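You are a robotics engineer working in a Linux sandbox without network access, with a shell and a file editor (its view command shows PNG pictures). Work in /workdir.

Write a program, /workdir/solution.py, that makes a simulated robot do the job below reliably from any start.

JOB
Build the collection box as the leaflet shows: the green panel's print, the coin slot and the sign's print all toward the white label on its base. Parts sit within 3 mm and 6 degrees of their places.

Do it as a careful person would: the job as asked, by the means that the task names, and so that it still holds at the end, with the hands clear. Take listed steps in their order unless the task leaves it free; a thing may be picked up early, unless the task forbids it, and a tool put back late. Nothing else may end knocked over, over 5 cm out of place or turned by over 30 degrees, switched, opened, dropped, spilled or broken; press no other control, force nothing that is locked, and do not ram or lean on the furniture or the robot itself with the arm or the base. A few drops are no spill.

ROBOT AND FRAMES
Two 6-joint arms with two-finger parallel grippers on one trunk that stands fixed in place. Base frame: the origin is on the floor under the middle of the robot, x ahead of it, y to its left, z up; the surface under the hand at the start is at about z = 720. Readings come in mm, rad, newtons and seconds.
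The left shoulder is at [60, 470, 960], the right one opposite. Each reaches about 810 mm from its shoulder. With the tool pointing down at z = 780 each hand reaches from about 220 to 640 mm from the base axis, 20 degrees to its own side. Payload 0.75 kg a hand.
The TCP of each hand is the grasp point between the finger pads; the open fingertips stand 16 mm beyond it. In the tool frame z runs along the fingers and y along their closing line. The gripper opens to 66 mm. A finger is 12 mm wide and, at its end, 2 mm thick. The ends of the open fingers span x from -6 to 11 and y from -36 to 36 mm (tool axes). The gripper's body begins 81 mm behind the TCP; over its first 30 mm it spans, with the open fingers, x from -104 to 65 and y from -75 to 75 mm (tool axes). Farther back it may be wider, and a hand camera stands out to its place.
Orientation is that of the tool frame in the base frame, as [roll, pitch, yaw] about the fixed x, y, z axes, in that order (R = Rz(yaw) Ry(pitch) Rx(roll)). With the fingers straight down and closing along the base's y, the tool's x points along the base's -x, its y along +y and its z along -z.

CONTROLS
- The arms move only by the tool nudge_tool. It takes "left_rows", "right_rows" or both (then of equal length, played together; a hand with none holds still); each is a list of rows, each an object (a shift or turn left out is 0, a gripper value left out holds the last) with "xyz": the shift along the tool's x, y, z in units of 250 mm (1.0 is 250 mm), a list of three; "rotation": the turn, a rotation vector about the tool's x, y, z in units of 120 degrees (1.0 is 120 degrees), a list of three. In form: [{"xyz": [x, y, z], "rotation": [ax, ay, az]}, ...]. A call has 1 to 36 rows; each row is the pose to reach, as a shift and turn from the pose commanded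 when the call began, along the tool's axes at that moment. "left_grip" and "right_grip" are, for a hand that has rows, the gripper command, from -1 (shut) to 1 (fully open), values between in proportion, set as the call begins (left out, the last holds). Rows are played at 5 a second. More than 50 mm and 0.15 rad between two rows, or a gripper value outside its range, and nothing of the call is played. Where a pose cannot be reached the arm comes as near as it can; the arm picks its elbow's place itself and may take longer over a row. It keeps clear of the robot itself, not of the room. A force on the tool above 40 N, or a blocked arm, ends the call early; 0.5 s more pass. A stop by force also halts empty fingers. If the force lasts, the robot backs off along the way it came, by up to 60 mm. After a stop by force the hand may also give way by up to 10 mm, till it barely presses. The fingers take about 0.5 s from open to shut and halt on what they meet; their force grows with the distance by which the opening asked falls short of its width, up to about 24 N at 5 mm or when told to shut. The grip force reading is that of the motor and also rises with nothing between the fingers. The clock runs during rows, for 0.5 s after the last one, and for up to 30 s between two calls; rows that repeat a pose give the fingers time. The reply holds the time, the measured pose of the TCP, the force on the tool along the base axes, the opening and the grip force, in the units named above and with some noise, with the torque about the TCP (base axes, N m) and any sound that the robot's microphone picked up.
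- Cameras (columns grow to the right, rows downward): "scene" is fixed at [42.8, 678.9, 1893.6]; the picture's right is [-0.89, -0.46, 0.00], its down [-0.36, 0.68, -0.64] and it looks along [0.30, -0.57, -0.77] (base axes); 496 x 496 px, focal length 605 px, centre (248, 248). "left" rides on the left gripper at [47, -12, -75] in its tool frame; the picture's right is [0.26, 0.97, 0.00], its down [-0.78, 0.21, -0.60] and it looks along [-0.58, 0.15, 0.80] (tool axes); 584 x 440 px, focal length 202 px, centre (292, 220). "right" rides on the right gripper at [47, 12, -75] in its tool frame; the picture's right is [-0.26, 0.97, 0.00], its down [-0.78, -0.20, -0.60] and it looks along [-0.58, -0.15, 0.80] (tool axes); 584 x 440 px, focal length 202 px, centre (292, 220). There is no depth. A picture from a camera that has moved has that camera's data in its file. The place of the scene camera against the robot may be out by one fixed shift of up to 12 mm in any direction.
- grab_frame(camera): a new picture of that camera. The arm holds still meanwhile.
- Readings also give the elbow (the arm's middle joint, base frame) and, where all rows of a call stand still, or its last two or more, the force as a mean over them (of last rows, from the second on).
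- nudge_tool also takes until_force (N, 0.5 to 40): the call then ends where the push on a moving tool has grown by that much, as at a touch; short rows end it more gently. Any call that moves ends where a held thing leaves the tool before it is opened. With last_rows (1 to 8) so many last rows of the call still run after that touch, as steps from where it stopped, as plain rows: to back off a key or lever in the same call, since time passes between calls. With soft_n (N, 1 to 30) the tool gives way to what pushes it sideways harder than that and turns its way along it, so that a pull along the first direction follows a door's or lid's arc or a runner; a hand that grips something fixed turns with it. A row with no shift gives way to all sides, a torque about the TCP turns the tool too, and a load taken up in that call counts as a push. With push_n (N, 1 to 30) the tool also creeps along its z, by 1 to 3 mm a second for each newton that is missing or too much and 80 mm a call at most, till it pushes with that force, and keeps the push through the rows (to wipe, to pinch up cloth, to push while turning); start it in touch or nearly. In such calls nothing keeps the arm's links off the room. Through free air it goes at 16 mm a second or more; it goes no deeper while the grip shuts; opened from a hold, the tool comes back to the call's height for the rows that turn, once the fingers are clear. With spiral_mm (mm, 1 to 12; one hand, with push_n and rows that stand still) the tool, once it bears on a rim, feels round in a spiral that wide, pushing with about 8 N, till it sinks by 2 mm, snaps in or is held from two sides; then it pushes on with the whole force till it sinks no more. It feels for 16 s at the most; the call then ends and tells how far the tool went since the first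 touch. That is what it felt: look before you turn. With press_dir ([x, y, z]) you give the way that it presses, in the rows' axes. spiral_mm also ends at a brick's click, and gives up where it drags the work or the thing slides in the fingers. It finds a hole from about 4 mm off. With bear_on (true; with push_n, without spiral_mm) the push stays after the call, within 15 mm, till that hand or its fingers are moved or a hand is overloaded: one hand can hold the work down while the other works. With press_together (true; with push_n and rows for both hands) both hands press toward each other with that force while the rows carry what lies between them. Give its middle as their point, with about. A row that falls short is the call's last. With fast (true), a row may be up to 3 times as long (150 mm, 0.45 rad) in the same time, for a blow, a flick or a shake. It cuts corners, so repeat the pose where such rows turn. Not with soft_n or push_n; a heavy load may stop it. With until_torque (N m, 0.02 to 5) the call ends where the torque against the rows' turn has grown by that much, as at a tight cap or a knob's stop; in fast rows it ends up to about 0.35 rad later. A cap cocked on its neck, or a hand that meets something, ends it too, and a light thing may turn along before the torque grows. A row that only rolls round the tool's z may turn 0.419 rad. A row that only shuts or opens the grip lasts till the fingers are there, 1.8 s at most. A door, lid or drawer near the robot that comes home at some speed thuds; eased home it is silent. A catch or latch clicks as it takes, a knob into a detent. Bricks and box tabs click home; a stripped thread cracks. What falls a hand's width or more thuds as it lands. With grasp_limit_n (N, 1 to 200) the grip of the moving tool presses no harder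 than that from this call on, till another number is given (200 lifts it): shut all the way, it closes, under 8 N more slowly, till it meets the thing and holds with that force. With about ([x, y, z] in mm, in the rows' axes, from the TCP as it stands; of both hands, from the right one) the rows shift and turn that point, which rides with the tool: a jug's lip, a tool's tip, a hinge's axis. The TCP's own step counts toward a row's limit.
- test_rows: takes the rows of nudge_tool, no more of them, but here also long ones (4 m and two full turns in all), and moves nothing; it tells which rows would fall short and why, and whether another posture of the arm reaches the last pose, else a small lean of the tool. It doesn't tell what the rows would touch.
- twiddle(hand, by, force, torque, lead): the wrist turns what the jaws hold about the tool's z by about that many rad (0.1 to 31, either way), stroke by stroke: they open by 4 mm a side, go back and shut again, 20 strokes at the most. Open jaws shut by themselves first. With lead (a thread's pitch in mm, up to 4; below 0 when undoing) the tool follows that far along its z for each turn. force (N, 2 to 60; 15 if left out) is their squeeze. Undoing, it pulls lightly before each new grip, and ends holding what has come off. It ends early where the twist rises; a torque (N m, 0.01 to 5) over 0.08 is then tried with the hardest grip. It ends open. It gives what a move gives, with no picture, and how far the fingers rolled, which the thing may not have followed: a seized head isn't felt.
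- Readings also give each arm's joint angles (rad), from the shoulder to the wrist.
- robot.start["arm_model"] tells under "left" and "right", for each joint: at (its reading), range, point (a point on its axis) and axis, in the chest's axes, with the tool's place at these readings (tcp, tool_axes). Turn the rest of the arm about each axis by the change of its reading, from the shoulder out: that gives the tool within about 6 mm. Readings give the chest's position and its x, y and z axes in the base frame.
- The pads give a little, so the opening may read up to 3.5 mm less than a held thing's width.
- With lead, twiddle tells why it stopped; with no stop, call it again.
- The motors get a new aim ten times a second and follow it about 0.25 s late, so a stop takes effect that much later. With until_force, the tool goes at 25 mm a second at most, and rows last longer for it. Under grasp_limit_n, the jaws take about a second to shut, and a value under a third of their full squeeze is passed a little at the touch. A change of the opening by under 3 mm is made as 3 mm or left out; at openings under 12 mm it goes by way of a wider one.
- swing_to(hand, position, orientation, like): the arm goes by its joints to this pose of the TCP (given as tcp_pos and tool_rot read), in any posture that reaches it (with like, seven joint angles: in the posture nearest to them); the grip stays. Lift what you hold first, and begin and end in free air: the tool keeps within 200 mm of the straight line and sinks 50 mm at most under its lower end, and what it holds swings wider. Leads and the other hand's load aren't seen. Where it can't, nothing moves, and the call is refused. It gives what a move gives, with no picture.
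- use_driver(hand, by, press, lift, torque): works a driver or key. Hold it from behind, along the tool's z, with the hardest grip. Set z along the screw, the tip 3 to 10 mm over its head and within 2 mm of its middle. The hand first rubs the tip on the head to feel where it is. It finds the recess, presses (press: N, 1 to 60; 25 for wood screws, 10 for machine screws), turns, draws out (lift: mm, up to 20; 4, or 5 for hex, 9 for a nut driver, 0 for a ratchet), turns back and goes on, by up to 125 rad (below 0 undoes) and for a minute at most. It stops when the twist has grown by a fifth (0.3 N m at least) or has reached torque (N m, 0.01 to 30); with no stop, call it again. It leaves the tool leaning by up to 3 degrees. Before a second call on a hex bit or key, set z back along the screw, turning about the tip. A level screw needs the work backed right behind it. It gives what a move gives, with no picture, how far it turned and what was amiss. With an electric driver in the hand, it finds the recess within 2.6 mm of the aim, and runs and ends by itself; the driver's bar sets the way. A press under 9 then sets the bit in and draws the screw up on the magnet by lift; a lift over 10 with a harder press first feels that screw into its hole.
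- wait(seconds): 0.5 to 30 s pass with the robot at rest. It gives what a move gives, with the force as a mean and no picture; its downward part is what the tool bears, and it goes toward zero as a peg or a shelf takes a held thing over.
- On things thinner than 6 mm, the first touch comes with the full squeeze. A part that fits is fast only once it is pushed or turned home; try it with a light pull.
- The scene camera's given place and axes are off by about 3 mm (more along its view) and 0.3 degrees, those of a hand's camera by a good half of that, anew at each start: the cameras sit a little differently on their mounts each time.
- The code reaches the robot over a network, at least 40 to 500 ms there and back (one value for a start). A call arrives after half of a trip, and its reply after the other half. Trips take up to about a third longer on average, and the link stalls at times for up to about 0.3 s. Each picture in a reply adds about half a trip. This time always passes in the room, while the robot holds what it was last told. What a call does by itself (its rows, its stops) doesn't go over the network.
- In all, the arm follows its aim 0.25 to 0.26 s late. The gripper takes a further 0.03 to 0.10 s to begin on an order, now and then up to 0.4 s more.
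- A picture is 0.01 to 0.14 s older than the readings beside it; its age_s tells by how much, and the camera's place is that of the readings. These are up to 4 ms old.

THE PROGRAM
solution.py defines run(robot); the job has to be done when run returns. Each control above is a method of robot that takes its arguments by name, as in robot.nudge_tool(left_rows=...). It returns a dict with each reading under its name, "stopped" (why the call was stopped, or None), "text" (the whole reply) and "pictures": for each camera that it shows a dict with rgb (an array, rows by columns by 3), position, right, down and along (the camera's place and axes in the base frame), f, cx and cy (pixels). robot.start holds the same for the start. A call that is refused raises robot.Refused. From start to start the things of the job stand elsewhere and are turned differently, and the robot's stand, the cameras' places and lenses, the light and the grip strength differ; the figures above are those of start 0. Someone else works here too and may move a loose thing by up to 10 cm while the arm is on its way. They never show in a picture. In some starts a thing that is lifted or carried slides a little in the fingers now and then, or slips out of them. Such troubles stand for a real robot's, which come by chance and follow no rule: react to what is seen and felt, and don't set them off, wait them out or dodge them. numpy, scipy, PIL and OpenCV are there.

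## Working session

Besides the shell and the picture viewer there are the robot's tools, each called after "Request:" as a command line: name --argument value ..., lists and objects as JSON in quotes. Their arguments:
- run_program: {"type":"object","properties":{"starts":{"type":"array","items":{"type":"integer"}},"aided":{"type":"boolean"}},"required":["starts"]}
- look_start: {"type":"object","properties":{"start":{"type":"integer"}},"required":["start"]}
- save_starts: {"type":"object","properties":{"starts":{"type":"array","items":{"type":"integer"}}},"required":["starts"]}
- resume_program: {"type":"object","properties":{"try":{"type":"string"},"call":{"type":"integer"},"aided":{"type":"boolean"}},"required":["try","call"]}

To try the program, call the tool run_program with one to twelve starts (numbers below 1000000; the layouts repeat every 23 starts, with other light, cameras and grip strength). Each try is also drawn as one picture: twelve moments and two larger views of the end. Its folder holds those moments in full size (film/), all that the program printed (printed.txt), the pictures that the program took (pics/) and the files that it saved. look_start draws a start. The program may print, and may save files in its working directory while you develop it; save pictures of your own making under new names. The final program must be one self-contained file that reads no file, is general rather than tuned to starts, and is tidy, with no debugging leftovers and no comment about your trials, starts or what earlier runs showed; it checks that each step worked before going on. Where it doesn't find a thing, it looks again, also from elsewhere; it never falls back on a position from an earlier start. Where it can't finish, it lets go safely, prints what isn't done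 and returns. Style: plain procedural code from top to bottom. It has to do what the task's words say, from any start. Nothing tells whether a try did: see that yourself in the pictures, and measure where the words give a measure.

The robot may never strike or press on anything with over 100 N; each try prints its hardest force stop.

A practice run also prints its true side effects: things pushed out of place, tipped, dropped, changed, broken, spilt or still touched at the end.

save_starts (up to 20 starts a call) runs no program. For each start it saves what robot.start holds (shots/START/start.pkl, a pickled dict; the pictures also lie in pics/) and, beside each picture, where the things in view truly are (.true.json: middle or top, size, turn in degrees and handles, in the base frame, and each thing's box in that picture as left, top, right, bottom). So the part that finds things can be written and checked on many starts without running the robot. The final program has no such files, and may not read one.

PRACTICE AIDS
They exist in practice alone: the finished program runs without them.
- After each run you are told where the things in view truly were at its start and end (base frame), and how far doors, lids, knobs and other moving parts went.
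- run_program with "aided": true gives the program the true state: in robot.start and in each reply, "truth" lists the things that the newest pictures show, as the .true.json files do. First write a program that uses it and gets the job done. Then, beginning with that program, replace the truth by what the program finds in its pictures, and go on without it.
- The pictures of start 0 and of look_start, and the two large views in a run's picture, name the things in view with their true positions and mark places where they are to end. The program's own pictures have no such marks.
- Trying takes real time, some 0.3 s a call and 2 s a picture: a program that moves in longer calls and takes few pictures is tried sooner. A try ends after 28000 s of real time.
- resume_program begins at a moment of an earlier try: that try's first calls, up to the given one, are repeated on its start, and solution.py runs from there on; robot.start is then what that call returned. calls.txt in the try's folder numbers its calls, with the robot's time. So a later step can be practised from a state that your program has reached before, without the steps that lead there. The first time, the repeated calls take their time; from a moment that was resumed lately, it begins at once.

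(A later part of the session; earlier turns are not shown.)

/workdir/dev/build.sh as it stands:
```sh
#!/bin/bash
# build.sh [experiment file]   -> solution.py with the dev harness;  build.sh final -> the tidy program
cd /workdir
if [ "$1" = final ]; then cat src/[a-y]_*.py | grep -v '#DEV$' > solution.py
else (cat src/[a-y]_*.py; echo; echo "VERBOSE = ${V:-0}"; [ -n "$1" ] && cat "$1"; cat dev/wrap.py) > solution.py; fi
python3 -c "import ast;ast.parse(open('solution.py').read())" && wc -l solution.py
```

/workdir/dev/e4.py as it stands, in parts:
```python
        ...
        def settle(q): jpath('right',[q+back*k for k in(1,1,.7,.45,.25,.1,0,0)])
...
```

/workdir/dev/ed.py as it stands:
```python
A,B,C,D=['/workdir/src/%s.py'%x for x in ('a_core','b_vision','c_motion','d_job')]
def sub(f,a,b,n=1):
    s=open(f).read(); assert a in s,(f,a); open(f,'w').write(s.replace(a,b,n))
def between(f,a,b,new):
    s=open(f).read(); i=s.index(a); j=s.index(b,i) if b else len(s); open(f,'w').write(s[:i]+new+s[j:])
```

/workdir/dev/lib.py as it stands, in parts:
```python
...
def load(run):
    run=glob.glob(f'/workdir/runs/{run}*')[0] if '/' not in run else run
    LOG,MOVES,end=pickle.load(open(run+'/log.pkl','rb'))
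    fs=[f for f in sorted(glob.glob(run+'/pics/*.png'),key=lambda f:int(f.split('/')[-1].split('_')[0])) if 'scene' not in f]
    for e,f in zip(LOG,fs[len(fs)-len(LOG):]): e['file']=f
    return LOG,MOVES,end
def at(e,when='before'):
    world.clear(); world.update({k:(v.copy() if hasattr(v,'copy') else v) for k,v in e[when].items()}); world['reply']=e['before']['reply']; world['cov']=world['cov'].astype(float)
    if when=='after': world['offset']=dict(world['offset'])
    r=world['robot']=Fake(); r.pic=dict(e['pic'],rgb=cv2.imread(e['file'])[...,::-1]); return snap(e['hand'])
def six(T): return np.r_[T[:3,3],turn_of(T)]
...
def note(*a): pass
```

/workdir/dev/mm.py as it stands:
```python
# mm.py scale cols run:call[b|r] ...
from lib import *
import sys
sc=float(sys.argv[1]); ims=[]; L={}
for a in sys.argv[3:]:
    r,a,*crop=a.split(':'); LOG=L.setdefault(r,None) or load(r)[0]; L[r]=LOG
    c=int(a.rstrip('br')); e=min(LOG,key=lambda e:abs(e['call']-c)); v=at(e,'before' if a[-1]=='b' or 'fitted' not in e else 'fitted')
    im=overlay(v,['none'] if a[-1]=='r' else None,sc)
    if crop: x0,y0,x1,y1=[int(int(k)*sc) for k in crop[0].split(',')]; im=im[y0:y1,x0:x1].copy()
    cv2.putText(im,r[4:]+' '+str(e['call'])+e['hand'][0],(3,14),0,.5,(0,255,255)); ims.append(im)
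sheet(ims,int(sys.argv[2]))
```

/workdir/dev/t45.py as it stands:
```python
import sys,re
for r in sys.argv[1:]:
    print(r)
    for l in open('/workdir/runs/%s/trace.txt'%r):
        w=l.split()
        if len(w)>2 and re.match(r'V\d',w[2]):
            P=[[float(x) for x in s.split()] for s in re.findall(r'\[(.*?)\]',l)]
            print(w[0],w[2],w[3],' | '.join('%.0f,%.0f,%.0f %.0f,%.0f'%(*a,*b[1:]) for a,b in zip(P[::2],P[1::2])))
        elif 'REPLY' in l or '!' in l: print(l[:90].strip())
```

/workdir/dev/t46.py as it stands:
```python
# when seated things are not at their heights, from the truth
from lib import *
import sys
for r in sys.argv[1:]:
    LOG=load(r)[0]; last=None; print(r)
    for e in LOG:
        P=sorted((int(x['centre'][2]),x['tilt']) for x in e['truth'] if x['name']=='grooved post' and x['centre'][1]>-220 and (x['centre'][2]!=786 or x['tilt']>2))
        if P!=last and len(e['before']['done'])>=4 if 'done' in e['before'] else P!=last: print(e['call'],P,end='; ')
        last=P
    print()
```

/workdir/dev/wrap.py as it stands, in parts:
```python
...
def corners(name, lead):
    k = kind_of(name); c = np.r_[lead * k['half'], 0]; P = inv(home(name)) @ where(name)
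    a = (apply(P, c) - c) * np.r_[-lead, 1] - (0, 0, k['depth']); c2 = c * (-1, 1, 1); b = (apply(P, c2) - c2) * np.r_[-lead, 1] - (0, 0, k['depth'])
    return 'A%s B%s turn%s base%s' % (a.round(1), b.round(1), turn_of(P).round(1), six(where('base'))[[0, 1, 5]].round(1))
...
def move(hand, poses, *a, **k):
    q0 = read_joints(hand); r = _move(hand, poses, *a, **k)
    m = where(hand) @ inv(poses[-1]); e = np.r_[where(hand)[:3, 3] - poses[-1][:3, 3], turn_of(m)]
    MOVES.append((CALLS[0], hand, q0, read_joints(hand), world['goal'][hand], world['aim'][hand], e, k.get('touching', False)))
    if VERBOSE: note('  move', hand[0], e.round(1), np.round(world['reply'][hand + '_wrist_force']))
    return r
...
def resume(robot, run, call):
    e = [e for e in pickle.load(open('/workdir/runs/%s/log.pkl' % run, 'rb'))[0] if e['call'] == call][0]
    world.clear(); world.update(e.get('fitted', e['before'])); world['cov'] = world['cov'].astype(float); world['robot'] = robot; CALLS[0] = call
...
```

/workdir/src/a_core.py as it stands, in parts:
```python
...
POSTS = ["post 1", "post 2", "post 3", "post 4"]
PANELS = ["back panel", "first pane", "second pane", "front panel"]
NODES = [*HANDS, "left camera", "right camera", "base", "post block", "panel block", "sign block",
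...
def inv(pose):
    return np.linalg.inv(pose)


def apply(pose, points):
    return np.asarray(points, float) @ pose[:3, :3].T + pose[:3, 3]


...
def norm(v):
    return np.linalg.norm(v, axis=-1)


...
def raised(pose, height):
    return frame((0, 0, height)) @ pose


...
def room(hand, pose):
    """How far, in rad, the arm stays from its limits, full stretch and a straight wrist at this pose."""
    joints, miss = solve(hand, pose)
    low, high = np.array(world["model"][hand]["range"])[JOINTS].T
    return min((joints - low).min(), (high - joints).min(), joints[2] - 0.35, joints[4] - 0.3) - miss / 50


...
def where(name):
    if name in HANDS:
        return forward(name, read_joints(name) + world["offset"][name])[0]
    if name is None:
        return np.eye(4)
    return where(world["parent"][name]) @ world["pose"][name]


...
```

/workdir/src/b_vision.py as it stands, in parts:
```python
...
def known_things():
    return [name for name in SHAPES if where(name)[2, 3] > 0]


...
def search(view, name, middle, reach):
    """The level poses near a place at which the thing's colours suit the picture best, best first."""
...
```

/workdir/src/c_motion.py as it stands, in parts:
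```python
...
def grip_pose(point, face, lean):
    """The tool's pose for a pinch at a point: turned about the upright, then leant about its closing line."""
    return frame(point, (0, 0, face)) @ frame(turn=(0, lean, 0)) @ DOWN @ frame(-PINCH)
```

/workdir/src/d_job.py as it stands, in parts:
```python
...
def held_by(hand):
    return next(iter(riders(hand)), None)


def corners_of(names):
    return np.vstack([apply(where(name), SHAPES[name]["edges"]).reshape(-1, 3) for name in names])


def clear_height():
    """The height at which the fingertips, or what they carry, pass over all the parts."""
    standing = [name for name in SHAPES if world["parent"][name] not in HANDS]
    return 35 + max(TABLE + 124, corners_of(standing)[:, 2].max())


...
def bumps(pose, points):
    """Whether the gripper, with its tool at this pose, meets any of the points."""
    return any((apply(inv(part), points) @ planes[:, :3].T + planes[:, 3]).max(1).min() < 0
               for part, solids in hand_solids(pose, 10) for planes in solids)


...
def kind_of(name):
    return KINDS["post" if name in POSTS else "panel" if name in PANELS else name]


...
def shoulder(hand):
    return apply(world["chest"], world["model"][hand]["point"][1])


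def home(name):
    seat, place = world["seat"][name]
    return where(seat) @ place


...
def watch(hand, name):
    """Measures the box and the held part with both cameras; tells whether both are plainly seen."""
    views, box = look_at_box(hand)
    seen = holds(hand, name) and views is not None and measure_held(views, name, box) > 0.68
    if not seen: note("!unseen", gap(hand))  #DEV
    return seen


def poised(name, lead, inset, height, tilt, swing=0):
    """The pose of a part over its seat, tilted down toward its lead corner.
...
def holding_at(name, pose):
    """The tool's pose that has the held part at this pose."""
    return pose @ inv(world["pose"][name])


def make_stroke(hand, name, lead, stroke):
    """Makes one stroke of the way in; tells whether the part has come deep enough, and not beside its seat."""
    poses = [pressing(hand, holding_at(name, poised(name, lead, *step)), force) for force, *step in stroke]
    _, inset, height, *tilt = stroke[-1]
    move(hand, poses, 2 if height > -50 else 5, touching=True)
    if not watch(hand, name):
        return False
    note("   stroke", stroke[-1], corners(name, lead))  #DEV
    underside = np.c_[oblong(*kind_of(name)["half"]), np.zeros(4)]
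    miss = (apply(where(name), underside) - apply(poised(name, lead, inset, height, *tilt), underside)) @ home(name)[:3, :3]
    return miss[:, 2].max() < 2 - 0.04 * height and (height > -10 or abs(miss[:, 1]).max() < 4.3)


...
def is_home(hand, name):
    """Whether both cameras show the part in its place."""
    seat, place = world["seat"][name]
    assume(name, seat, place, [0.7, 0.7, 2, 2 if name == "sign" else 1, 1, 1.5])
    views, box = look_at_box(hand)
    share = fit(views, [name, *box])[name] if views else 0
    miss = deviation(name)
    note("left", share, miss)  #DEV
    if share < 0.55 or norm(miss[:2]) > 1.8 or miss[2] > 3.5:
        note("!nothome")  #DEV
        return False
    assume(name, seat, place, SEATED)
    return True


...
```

View /workdir/dev/m.png

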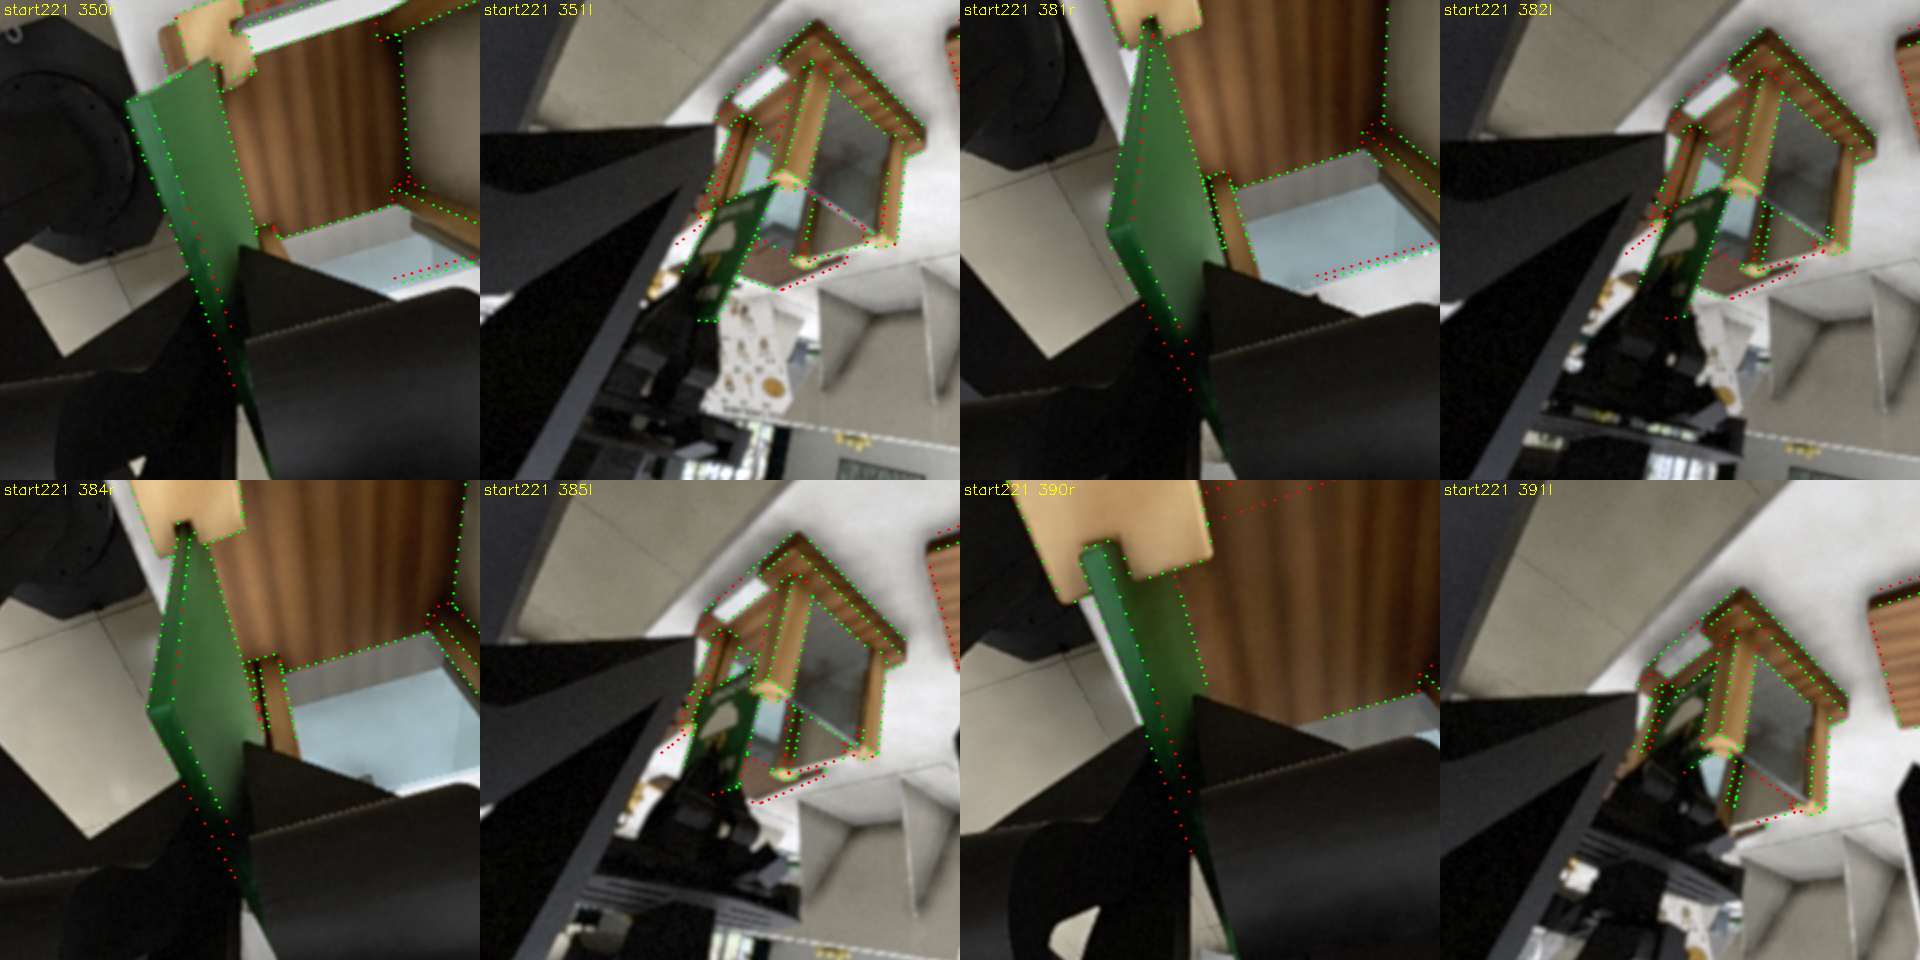

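```bash
cd /workdir/dev && export OMP_NUM_THREADS=1; cat > t47.py <<'E'
from lib import *
import sys
LOG=load(sys.argv[1])[0]; e=min(LOG,key=lambda e:abs(e['call']-int(sys.argv[2]))); at(e,'fitted'); name=sys.argv[3]; hand='right'
kind=kind_of(name); poses = [where(name), raised(where(name), clear_height() - 25 - where(name)[2, 3]), home(name), raised(home(name), max(50, kind["depth"] + 15))]
print(six(where(name)),six(home(name)),clear_height())
for face in (0,180):
    for lean in (0, 4,-4,8, -8, 11,-11,15, -15, 22, -22):
        g=grip_pose(kind['pinch'],face,lean)
        print(face,lean,[round(float(room(hand,p@g)),2) for p in poses],[[o for o in known_things() if o!=name and bumps(p@g,corners_of([o]))] for p in poses])
E
python3 t47.py 026_start242 221 "back panel" | head -12; grep -h -B1 nothome ../runs/026*/trace.txt | grep left; grep -h " left " ../runs/026*/trace.txt | awk '{print $4}' | sort -n | head -12 | tr '\n' ' '
```

```text
[ 619.25 -228.78  725.95   -0.77    0.68  -84.13] [414.22 -39.69 744.05  -0.03  -0.02 -92.44] 879.1410149379558
0 0 [-0.17, -0.48, 0.35, 0.42] [[], [], [], []]
0 4 [-0.11, -0.42, 0.4, 0.5] [[], [], [], []]
0 -4 [-0.24, -0.54, 0.29, 0.27] [[], [], [], []]
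0 8 [-0.05, -0.36, 0.44, 0.55] [[], [], [], []]
0 -8 [-0.3, -0.61, 0.22, 0.02] [[], [], [], []]
0 11 [0.01, -0.31, 0.46, 0.59] [[], [], [], []]
0 -11 [-0.36, -0.65, 0.16, -0.15] [[], [], [], []]
0 15 [0.05, -0.25, 0.5, 0.63] [[], [], [], []]
0 -15 [-0.43, -0.72, 0.04, -0.31] [[], [], [], []]
0 22 [0.08, -0.15, 0.48, 0.7] [[], [], ['post 3'], []]
0 -22 [-0.57, -0.83, -0.31, -0.59] [[], [], [], []]
252   427 left 0.88 [0.04 0.23 3.6 ]
483   789 left 0.93 [ 0.11  3.6  -0.83]
529   849 left 0.89 [ 0.09 -2.34 -0.52]
533   853 left 0.95 [-0.56  2.24 -0.87]
374   626 left 0.85 [-0.05 -1.99 -0.07]
465   687 left 0.95 [-0.32  2.2  -0.8 ]
477   832 left 0.97 [-0.24 -2.84 -1.56]
472   686 left 0.96 [-0.59  2.52 -0.42]
0.75 0.76 0.79 0.79 0.79 0.80 0.81 0.81 0.81 0.81 0.81 0.82 
```

```bash
cd /workdir/dev && export OMP_NUM_THREADS=1; cat > t48.py <<'E'
# is_home results per kind, and the sign's against truth
import sys,glob,re,pickle,numpy as np
np.set_printoptions(precision=1,suppress=True,linewidth=200)
R={}
for f in sorted(sum([glob.glob('/workdir/runs/%s*/trace.txt'%a) for a in sys.argv[1:]],[])):
    LOG=None
    for l in open(f):
        w=l.split()
        if len(w)<4: continue
        if ' grip ' in l: cur=w[2]
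        if w[2]=='hover': lead=re.search(r'\[(.*?)\]',l).group(1)
        if w[2]=='stroke': last=l[l.index('A['):l.index('base[')]
        if w[2]=='left':
            m=[float(x) for x in re.search(r'\[(.*?)\]',l).group(1).split()]; R.setdefault(cur,[]).append([float(w[3])]+m)
            if cur=='sign':
                LOG=LOG or pickle.load(open(f.replace('trace.txt','log.pkl'),'rb'))[0]
                T=sum([e['truth'] or [] for e in LOG if 0<=int(w[0])-e['call']<2],[]); g=lambda n:[x for x in T if x['name']==n][0]
                if not T: continue
                s,d=g('egg-shaped sign'),g('slotted lid'); a=np.radians(d['yaw']); v=np.array(s['centre'])-d['centre']
                print(f.split('/')[-2][9:],w[0],np.array(m),'true y %.1f z %d tilt %d'%(-v[0]*np.sin(a)+v[1]*np.cos(a)-3.8,s['centre'][2],s['tilt']),lead,last)
for k,v in R.items(): v=np.array(v); print(k,len(v),v.min(0),v.max(0))
E
python3 t48.py 026
```

```text
104 526 [ 0.1 -0.8 -1.6] true y 0.2 z 909 tilt 0 -1. -1. A[ -0.4   0.8 -14.9] B[ -0.4   0.9 -14.8] turn[ 1.3 -0.2  0.2] 
233 517 [ 0.1 -0.7 -1.7] true y 0.2 z 909 tilt 0 -1. -1. A[  1.7   0.9 -14.5] B[  1.7   1.  -13.3] turn[ 1.1 -2.   0.2] 
237 483 [ 0.1  3.6 -0.8] true y 3.3 z 909 tilt 4 -1. -1. A[ -2.2   0.5 -13.6] B[ -2.2   1.  -14.1] turn[1.2 0.7 0.7] 
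237 529 [ 0.1 -2.3 -0.5] true y -2.8 z 909 tilt 4 -1. -1. A[ -0.9   0.6 -12.9] B[ -0.9   0.8 -12.5] turn[ 1.5 -0.5  0.3] 
237 571 [ 0.2  0.2 -0.5] true y 0.3 z 909 tilt 0 -1. -1. A[ -2.5   0.8 -12.7] B[ -2.5   0.8 -12.2] turn[ 1.1 -0.9  0.1] 
238 533 [-0.6  2.2 -0.9] true y 2.2 z 909 tilt 2 -1. -1. A[  1.7   0.9 -15.1] B[  1.7   0.9 -14.2] turn[ 1.2 -1.6  0.1] 
238 576 [-0.8  0.2  1.2] true y 0.2 z 909 tilt 0 -1. -1. A[ -2.2   1.  -12. ] B[ -2.2   1.2 -11.5] turn[ 1.4 -0.7  0.4] 
239 508 [-0.7  0.2 -1.2] true y 0.3 z 909 tilt 0 -1. -1. A[ -2.    0.4 -13.2] B[ -2.    0.4 -13.9] turn[1.2 1.1 0. ] 
240 465 [-0.3  2.2 -0.8] true y 2.2 z 909 tilt 4 -1. -1. A[ -0.4   0.3 -14.6] B[ -0.4   0.6 -14.6] turn[ 1.  -0.   0.5] 
240 503 [-0.7 -0.3  2.1] true y 0.2 z 909 tilt 0 -1. -1. A[ -2.5   0.3 -11.7] B[ -2.5   0.5 -11.9] turn[1.  0.3 0.2] 
241 477 [-0.2 -2.8 -1.6] true y -2.8 z 909 tilt 4 -1. -1. A[  1.5   0.8 -15. ] B[  1.5   1.  -14.4] turn[ 1.4 -1.   0.3] 
241 522 [-0.2 -0.7  0.6] true y -0.8 z 909 tilt 1 -1. -1. A[ -2.5   0.5 -12.6] B[ -2.5   1.  -12.6] turn[ 1.4 -0.   0.8] 
244 472 [-0.6  2.5 -0.4] true y 3.2 z 909 tilt 4 -1. -1. A[ -0.    0.7 -14.2] B[ -0.    1.  -13.5] turn[ 1.2 -1.   0.5] 
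244 515 [-0.3  0.4  1.3] true y 0.2 z 909 tilt 0 -1. -1. A[ -3.5   0.6 -11.2] B[ -3.6   0.8 -11.7] turn[0.8 0.8 0.3] 
post 40 [ 0.8 -0.9 -0.6 -0.9] [0.9 0.5 0.3 1.9]
back 10 [ 0.8 -0.2 -0.5 -2.4] [0.9 0.3 0.3 3.6]
first 9 [ 0.8 -0.2 -0.7 -2.8] [0.9 0.4 0.2 1.1]
second 9 [ 0.8 -0.8 -0.9 -2.4] [ 0.9  0.2 -0.1  1.9]
front 9 [ 0.8 -0.4 -2.  -3.6] [0.9 0.4 0.2 1. ]
lid 8 [ 0.9 -0.6 -0.2  0.2] [1.  0.2 0.7 1.2]
sign 14 [ 0.9 -0.8 -2.8 -1.7] [1.  0.2 3.6 2.1]
```

```bash
cd /workdir/dev && python3 - <<'E'
from ed import *
sub(D,'''    poses = [where(name), raised(where(name), clear_height() - 25 - where(name)[2, 3]),
             home(name), raised(home(name), max(50, kind["depth"] + 15))]
''','''    poses = [where(name), raised(where(name), 70), home(name), raised(home(name), max(50, kind["depth"] + 15))]
''')
sub(D,'''    return miss[:, 2].max() < 2 - 0.04 * height and''','''    slack = 2 + (height / 20) ** 2    # a panel that is nearly down slides home when it is let go
    return miss[:, 2].max() < slack and''')
sub(D,'''    if share < 0.55 or norm(miss[:2]) > 1.8 or miss[2] > 3.5:''','''    if share < 0.6 or max(norm(miss[:2]), miss[2] / 2) > (3 if name in PANELS else 1.8):    # the posts hide much of a panel''')
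E
cat > x7.py <<'E'


POINTS = (("026_start221", 343), ("022_start235", 359))
def run(robot):
    q = np.array(robot.start["right_joint angles"])
    best = None
    for r, c in POINTS:
        e = min(pickle.load(open('/workdir/runs/%s/log.pkl' % r, 'rb'))[0], key=lambda e: abs(e['call'] - c))
        d = norm(np.array(e['before']['reply']["right_joint angles"]) - q)
        if best is None or d < best[0]: best = (d, r, e['call'])
    resume(robot, *best[1:])
    hand = "right"; name = held_by(hand)
    way = kind_of(name)["way"]; inset = way[0][0][1]
    for trial in range(24):
        k = trial % 4; x = (-2.5, -4.5)[k // 2]
        lead = np.sign(apply(inv(home(name)), shoulder(hand))[:2]) * (1 - 2 * (k % 2), 1)
        V = [(0, (x, -1), -6, 1, -1), (0, (x, -1), -11.5, 1, -1.5), (1, (x, -3), -12, 0.9, 2), (1, (x, -4), -12, 0.7, 3), (0.5, (x / 2.5, 0), -12, 0.5)]
        move(hand, [holding_at(name, poised(name, lead, inset, 25, 1))], 10)
        settle(hand, holding_at(name, poised(name, lead, inset, 9, 1)), 1.5, 10)
        if not watch(hand, name): continue
        settle(hand, holding_at(name, poised(name, lead, inset, 3, 1)), 0.9, 3)
        ok = any(make_stroke(hand, name, lead, way[0]) for _ in range(2)); a = corners(name, lead).split(' turn')[0]
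        b = ''
        if ok:
            ok = make_stroke(hand, name, lead, V); b = corners(name, lead).split(' turn')[0]
        note("V%d" % k, ok, a, '|', b)
        move(hand, [raised(where(hand), 10 + 844 - where(name)[2, 3])], 6, touching=True)
E
./build.sh dev/x7.py
```

```text
1355 solution.py
```

Request:
resume_program --try "026_start221" --call 343 --aided true

```text
start 221: the program ran to its end; ended at 1340 s after 367 calls; force stops 0; side effects: alms front is still touched; picture: runs/027_start221/film.png
truly, at the start (base frame, mm): collection box base middle [511.0, -56.0, 732.0], turned -75.0 degrees; grooved post middle [351.0, -227.0, 784.0], turned 96.0 degrees; grooved post middle [357.0, -287.0, 784.0], turned -174.0 degrees; grooved post middle [363.0, -346.0, 784.0], turned 96.0 degrees; grooved post middle [369.0, -406.0, 784.0], turned 6.0 degrees; front panel middle [502.0, -301.0, 775.0], turned -80.0 degrees; side pane middle [523.0, -423.0, 775.0], turned -80.0 degrees; back panel middle [590.0, -285.0, 775.0], turned -80.0 degrees; side pane middle [608.0, -408.0, 775.0], turned -80.0 degrees; slotted lid middle [442.0, 145.0, 738.0], turned -109.0 degrees; egg-shaped sign middle [450.0, 310.0, 776.0], turned -68.0 degrees; post block middle [360.0, -317.0, 733.0], turned -84.0 degrees; panel block middle [555.0, -355.0, 730.0], turned -80.0 degrees; cross arm middle [540.0, -600.0, 771.0], turned 0.0 degrees; branch stand middle [540.0, -600.0, 759.0], turned -90.0 degrees; sign block middle [452.0, 311.0, 729.0], turned -68.0 degrees
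truly, at the end (base frame, mm): collection box base middle [363.0, -33.0, 732.0], turned -91.0 degrees; grooved post middle [315.0, -80.0, 786.0], turned -1.0 degrees; grooved post middle [411.0, -81.0, 786.0], turned 89.0 degrees; grooved post middle [316.0, 16.0, 786.0], turned -91.0 degrees; grooved post middle [412.0, 14.0, 786.0], turned 179.0 degrees; front panel middle [309.0, -25.0, 896.0], turned -93.0 degrees; side pane middle [365.0, 18.0, 793.0], turned -1.0 degrees; back panel middle [414.0, -33.0, 793.0], turned -91.0 degrees; side pane middle [363.0, -83.0, 793.0], turned 0.0 degrees; slotted lid middle [442.0, 145.0, 738.0], turned -109.0 degrees; egg-shaped sign middle [450.0, 310.0, 776.0], turned -68.0 degrees; sign block middle [452.0, 311.0, 729.0], turned -68.0 degrees; post block middle [360.0, -317.0, 733.0], turned -84.0 degrees
```

```bash
cd /workdir/dev && ls ../runs | tail -1; python3 t45.py 027_start221 | sort -k2,2 -s; python3 t46.py 027_start221
```

```text
027_start221
027_start221
395   695 !slid 3/1 [0.34 0.1  2.98] [ 0.18 -0.56  0.38]
439   799 !slid 1/8 [-0.75 -0.03  0.78] [ 0.21 -7.82 -0.09]
358 V0 False 1,-4,-6 -4,3 | 6,-2,-8 -3,2
423 V0 True -2,-2,-4 -2,4 | -1,-1,-12 -1,-9
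483 V0 True 1,-2,-6 -3,2 | -1,0,-14 -0,-10
542 V0 True 0,-1,-5 -1,4 | -2,0,-13 -0,-9
602 V0 True -1,-1,-7 -1,2 | -1,-0,-13 -1,-9
659 V0 True -1,-1,-6 -2,2 | -1,-0,-11 -1,-6
374 V1 True -0,-2,-4 -2,4 | -1,-2,-14 -2,-9
439 V1 False 0,-3,-6 -3,3 | 4,-3,-13 -4,2
498 V1 False -4,-2,1 -2,8
557 V1 False -2,-2,1 -2,8
615 V1 True 1,-2,-7 -2,2 | -1,-1,-16 -2,-11
676 V1 True 3,-1,-3 -2,6 | -1,-0,-14 -1,-10
390 V2 True -1,-2,-6 -2,2 | -2,-0,-13 -1,-9
455 V2 False -2,-2,-6 -2,2 | 3,-1,-8 -2,2
512 V2 True -1,-1,-6 -2,2 | -1,-1,-13 -1,-8
573 V2 True -0,-2,-6 -2,2 | -3,0,-14 0,-10
628 V2 False 1,-1,-5 -2,4 | 4,1,-11 0,0
692 V2 True -1,-2,-6 -2,2 | -2,-2,-13 -2,-8
405 V3 False -2,-0,2 -1,10
470 V3 True -0,-1,-4 -1,5 | -2,-1,-14 -1,-9
527 V3 True -0,-2,-5 -3,5 | -1,-3,-14 -2,-8
590 V3 False -3,0,1 -0,9
643 V3 True -0,-2,-6 -3,3 | -2,-2,-16 -2,-11
709 V3 True 1,-2,-4 -3,5 | -2,-1,-16 -1,-11
027_start221
348 []; 357 [(786, 3)]; 363 []; 454 [(786, 3)]; 459 []; 526 [(787, 3)]; 534 []; 627 [(786, 3), (786, 4)]; 632 []; 639 [(786, 3)]; 642 [(787, 3)]; 648 []; 708 [(786, 3)]; 
```

```bash
cd /workdir/dev && export OMP_NUM_THREADS=1; C=200,20,340,160; python3 mm.py 3.2 4 027_start221:354r:$C 027_start221:357r:$C 027_start221:451r:$C 027_start221:454r:$C 027_start221:624r:$C 027_start221:627r:$C 027_start221:569r:$C 027_start221:572r:$C
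```

```text
(no output)
```

View /workdir/dev/m.png

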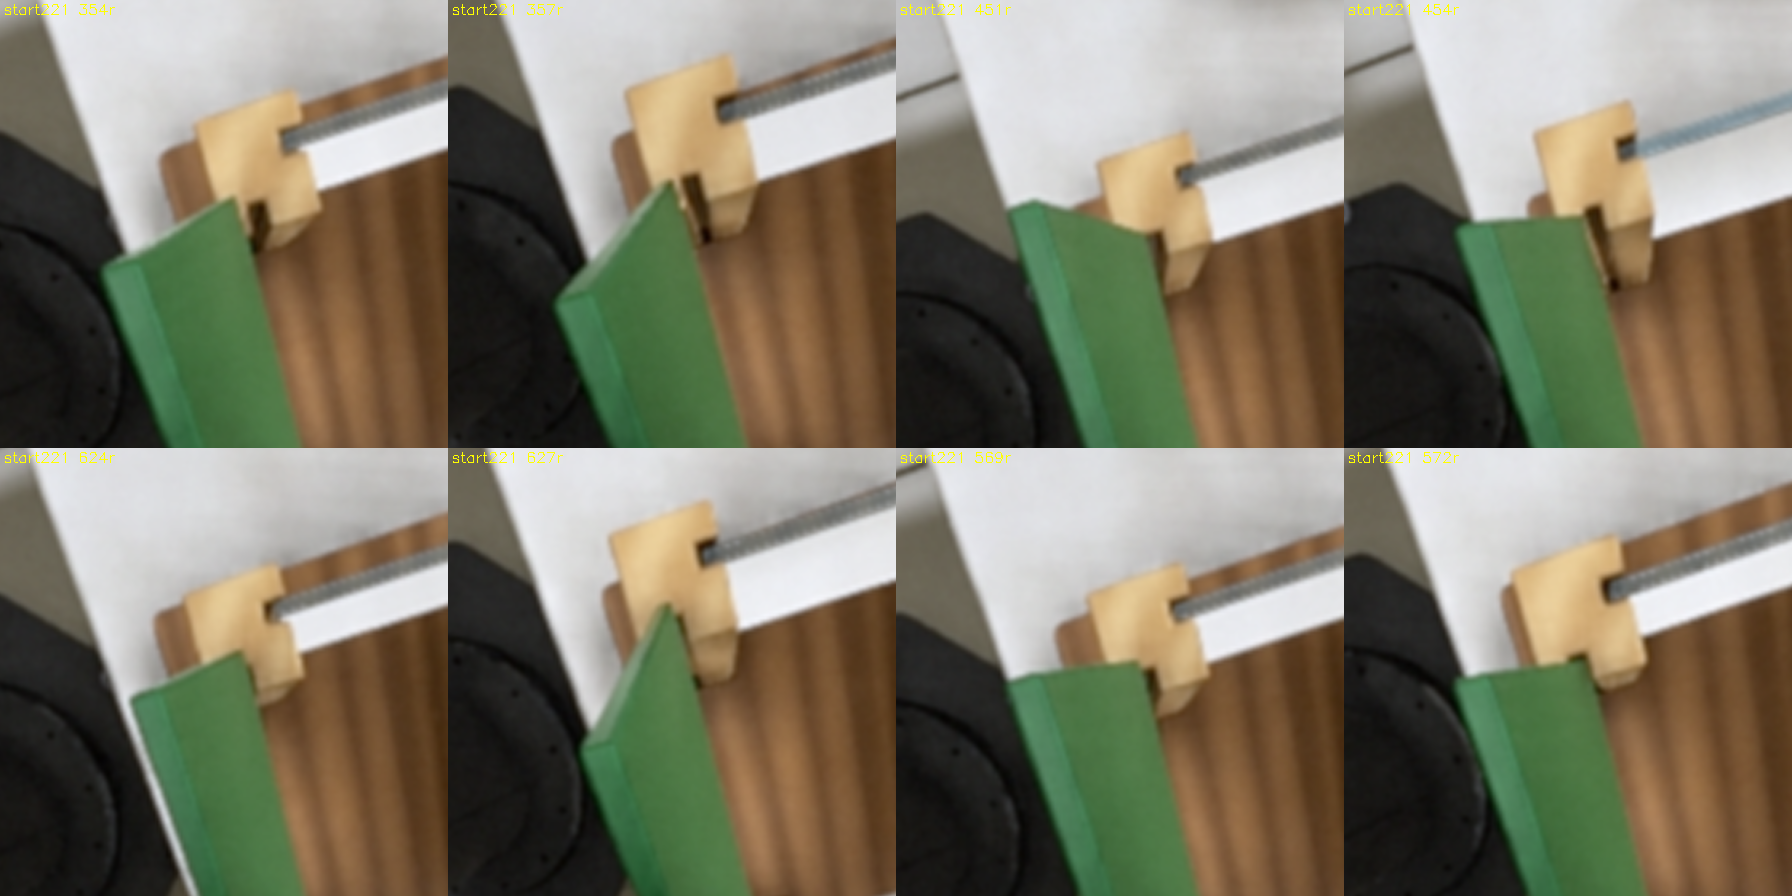

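```bash
cd /workdir/dev && python3 - <<'E'
import pickle
print([(e['call'],e['hand'][0],e['before']['parent']['second pane'][:2]) for e in pickle.load(open('/workdir/runs/026_start233/log.pkl','rb'))[0] if 326<=e['call']<=342])
s=open('x7.py').read()
i=s.index('        k = trial % 4'); j=s.index('        move(hand, [holding_at(name, poised(name, lead, inset, 25')
s=s[:i]+'''        k = trial % 2; x = -3.5
        lead = np.sign(apply(inv(home(name)), shoulder(hand))[:2])
        V = [[(0, (x, 2), -6, 1, -2), (0, (x, 0), -8, 1, -1), (0, (x, -1), -11.5, 1, -1.5), (1, (x, -3), -12, 0.9, 2), (1, (x, -4), -12, 0.7, 3), (0.5, (-1, 0), -12, 0.5)],
             [(0, (x, 1), -6, 1, -2), (0, (x, 0), -11, 1, -2), (0.5, (x, -4), -11.5, 1, 3), (1, (x, -5), -12, 0.7, 3), (0.5, (-1, 0), -12, 0.5)]][k]
'''+s[j:]
s=s.replace('range(24)','range(22)')
open('x7.py','w').write(s)
E
./build.sh dev/x7.py
```

```text
[(327, 'r', 'pa'), (332, 'l', 'ri'), (334, 'r', 'ri'), (335, 'l', 'ri'), (337, 'r', 'ri'), (338, 'l', 'ri'), (341, 'r', 'ri'), (342, 'l', 'ri')]
1356 solution.py
```

Request:
resume_program --try "026_start221" --call 343 --aided true

```text
start 221: the program ran to its end; ended at 1572 s after 332 calls; force stops 0; side effects: alms front is still touched; picture: runs/028_start221/film.png
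truly, at the start (base frame, mm): collection box base middle [511.0, -56.0, 732.0], turned -75.0 degrees; grooved post middle [351.0, -227.0, 784.0], turned 96.0 degrees; grooved post middle [357.0, -287.0, 784.0], turned -174.0 degrees; grooved post middle [363.0, -346.0, 784.0], turned 96.0 degrees; grooved post middle [369.0, -406.0, 784.0], turned 6.0 degrees; front panel middle [502.0, -301.0, 775.0], turned -80.0 degrees; side pane middle [523.0, -423.0, 775.0], turned -80.0 degrees; back panel middle [590.0, -285.0, 775.0], turned -80.0 degrees; side pane middle [608.0, -408.0, 775.0], turned -80.0 degrees; slotted lid middle [442.0, 145.0, 738.0], turned -109.0 degrees; egg-shaped sign middle [450.0, 310.0, 776.0], turned -68.0 degrees; post block middle [360.0, -317.0, 733.0], turned -84.0 degrees; panel block middle [555.0, -355.0, 730.0], turned -80.0 degrees; cross arm middle [540.0, -600.0, 771.0], turned 0.0 degrees; branch stand middle [540.0, -600.0, 759.0], turned -90.0 degrees; sign block middle [452.0, 311.0, 729.0], turned -68.0 degrees
truly, at the end (base frame, mm): collection box base middle [362.0, -34.0, 732.0], turned -90.0 degrees; grooved post middle [315.0, -81.0, 786.0], turned 0.0 degrees; grooved post middle [411.0, -82.0, 786.0], turned 90.0 degrees; grooved post middle [315.0, 15.0, 786.0], turned -90.0 degrees; grooved post middle [411.0, 14.0, 786.0], turned 180.0 degrees; front panel middle [307.0, -31.0, 903.0], turned -91.0 degrees; side pane middle [364.0, 17.0, 793.0], turned -1.0 degrees; back panel middle [414.0, -34.0, 793.0], turned -91.0 degrees; side pane middle [363.0, -84.0, 793.0], turned 0.0 degrees; slotted lid middle [442.0, 145.0, 738.0], turned -109.0 degrees; egg-shaped sign middle [450.0, 310.0, 776.0], turned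 -68.0 degrees; sign block middle [452.0, 311.0, 729.0], turned -68.0 degrees; post block middle [360.0, -317.0, 733.0], turned -84.0 degrees
```

```bash
cd /workdir/dev && python3 t45.py 028_start221 | sort -k2,2 -s; python3 t46.py 028_start221
```

```text
028_start221
385   702 !slid 1/7 [ 1.21 -0.08 -0.21] [ 0.34  7.03 -0.01]
415   783 !slid 0/6 [-0.18 -0.    0.16] [ 0.33  5.61 -0.09]
356 V0 True 1,-3,-5 -4,4 | 0,-3,-12 -3,-7
385 V0 False 2,-1,-6 -2,4 | 8,2,-12 0,3
415 V0 False 0,-2,-6 -3,3 | 6,-1,-10 -2,3
441 V0 True 3,-4,-6 -4,3 | -1,0,-13 -0,-8
474 V0 True 1,-4,-6 -4,3 | 1,-1,-12 -2,-7
507 V0 True 1,-1,-7 -1,2 | -1,0,-13 -0,-9
537 V0 True -1,-2,-6 -2,3 | -1,-0,-12 -0,-7
571 V0 True 0,-4,-7 -4,2 | 1,-2,-11 -3,-6
602 V0 True -1,-3,-7 -4,2 | 0,-2,-14 -2,-9
633 V0 False 0,-2,-6 -2,2 | 1,2,-4 2,3
662 V0 True -0,-3,-7 -4,2 | -0,-0,-10 -1,-6
372 V1 True 0,-3,-4 -4,3 | -0,-2,-13 -2,-9
401 V1 True 2,-2,-5 -3,4 | -1,-1,-12 -3,-9
427 V1 True 2,-4,-7 -4,3 | -0,-2,-12 -2,-7
458 V1 True -1,-4,-6 -4,3 | -1,-2,-11 -2,-6
492 V1 True 1,-4,-6 -5,3 | 0,-2,-14 -2,-9
522 V1 False 3,-5,-6 -6,3 | 8,-4,-9 -5,4
554 V1 False 2,-1,-6 -2,3 | 4,3,-7 3,3
587 V1 True 0,-5,-6 -5,3 | 0,-1,-12 -2,-7
616 V1 True 1,-3,-8 -5,3 | -1,-2,-13 -2,-10
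649 V1 True 0,-4,-7 -5,2 | 0,-2,-12 -3,-7
674 V1 False 0,-2,-6 -2,3 | 1,-2,-10 -3,-5
028_start221
346 []; 384 [(786, 3)]; 392 []; 414 [(786, 3)]; 419 []; 521 [(786, 3)]; 526 []; 553 [(786, 3)]; 560 []; 632 [(786, 3)]; 638 []; 
```

```bash
cd /workdir && cat dev/build.sh && wc -l src/*.py && ls
```

```text
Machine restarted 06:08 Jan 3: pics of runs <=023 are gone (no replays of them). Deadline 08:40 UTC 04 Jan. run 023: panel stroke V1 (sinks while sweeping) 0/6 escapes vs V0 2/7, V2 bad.
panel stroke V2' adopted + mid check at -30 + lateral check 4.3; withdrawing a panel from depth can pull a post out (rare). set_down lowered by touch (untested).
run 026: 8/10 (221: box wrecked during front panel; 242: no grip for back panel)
#!/bin/bash
# build.sh [experiment file]   -> solution.py with the dev harness;  build.sh final -> the tidy program
cd /workdir
if [ "$1" = final ]; then cat src/[a-y]_*.py | grep -v '#DEV$' > solution.py
else (cat src/[a-y]_*.py; echo; echo "VERBOSE = ${V:-0}"; [ -n "$1" ] && cat "$1"; cat dev/wrap.py) > solution.py; fi
python3 -c "import ast;ast.parse(open('solution.py').read())" && wc -l solution.py
  354 src/a_core.py
  261 src/b_vision.py
  102 src/c_motion.py
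  532 src/d_job.py
 1249 total
dev
pics
runs
shots
solution.py
src
start0
```

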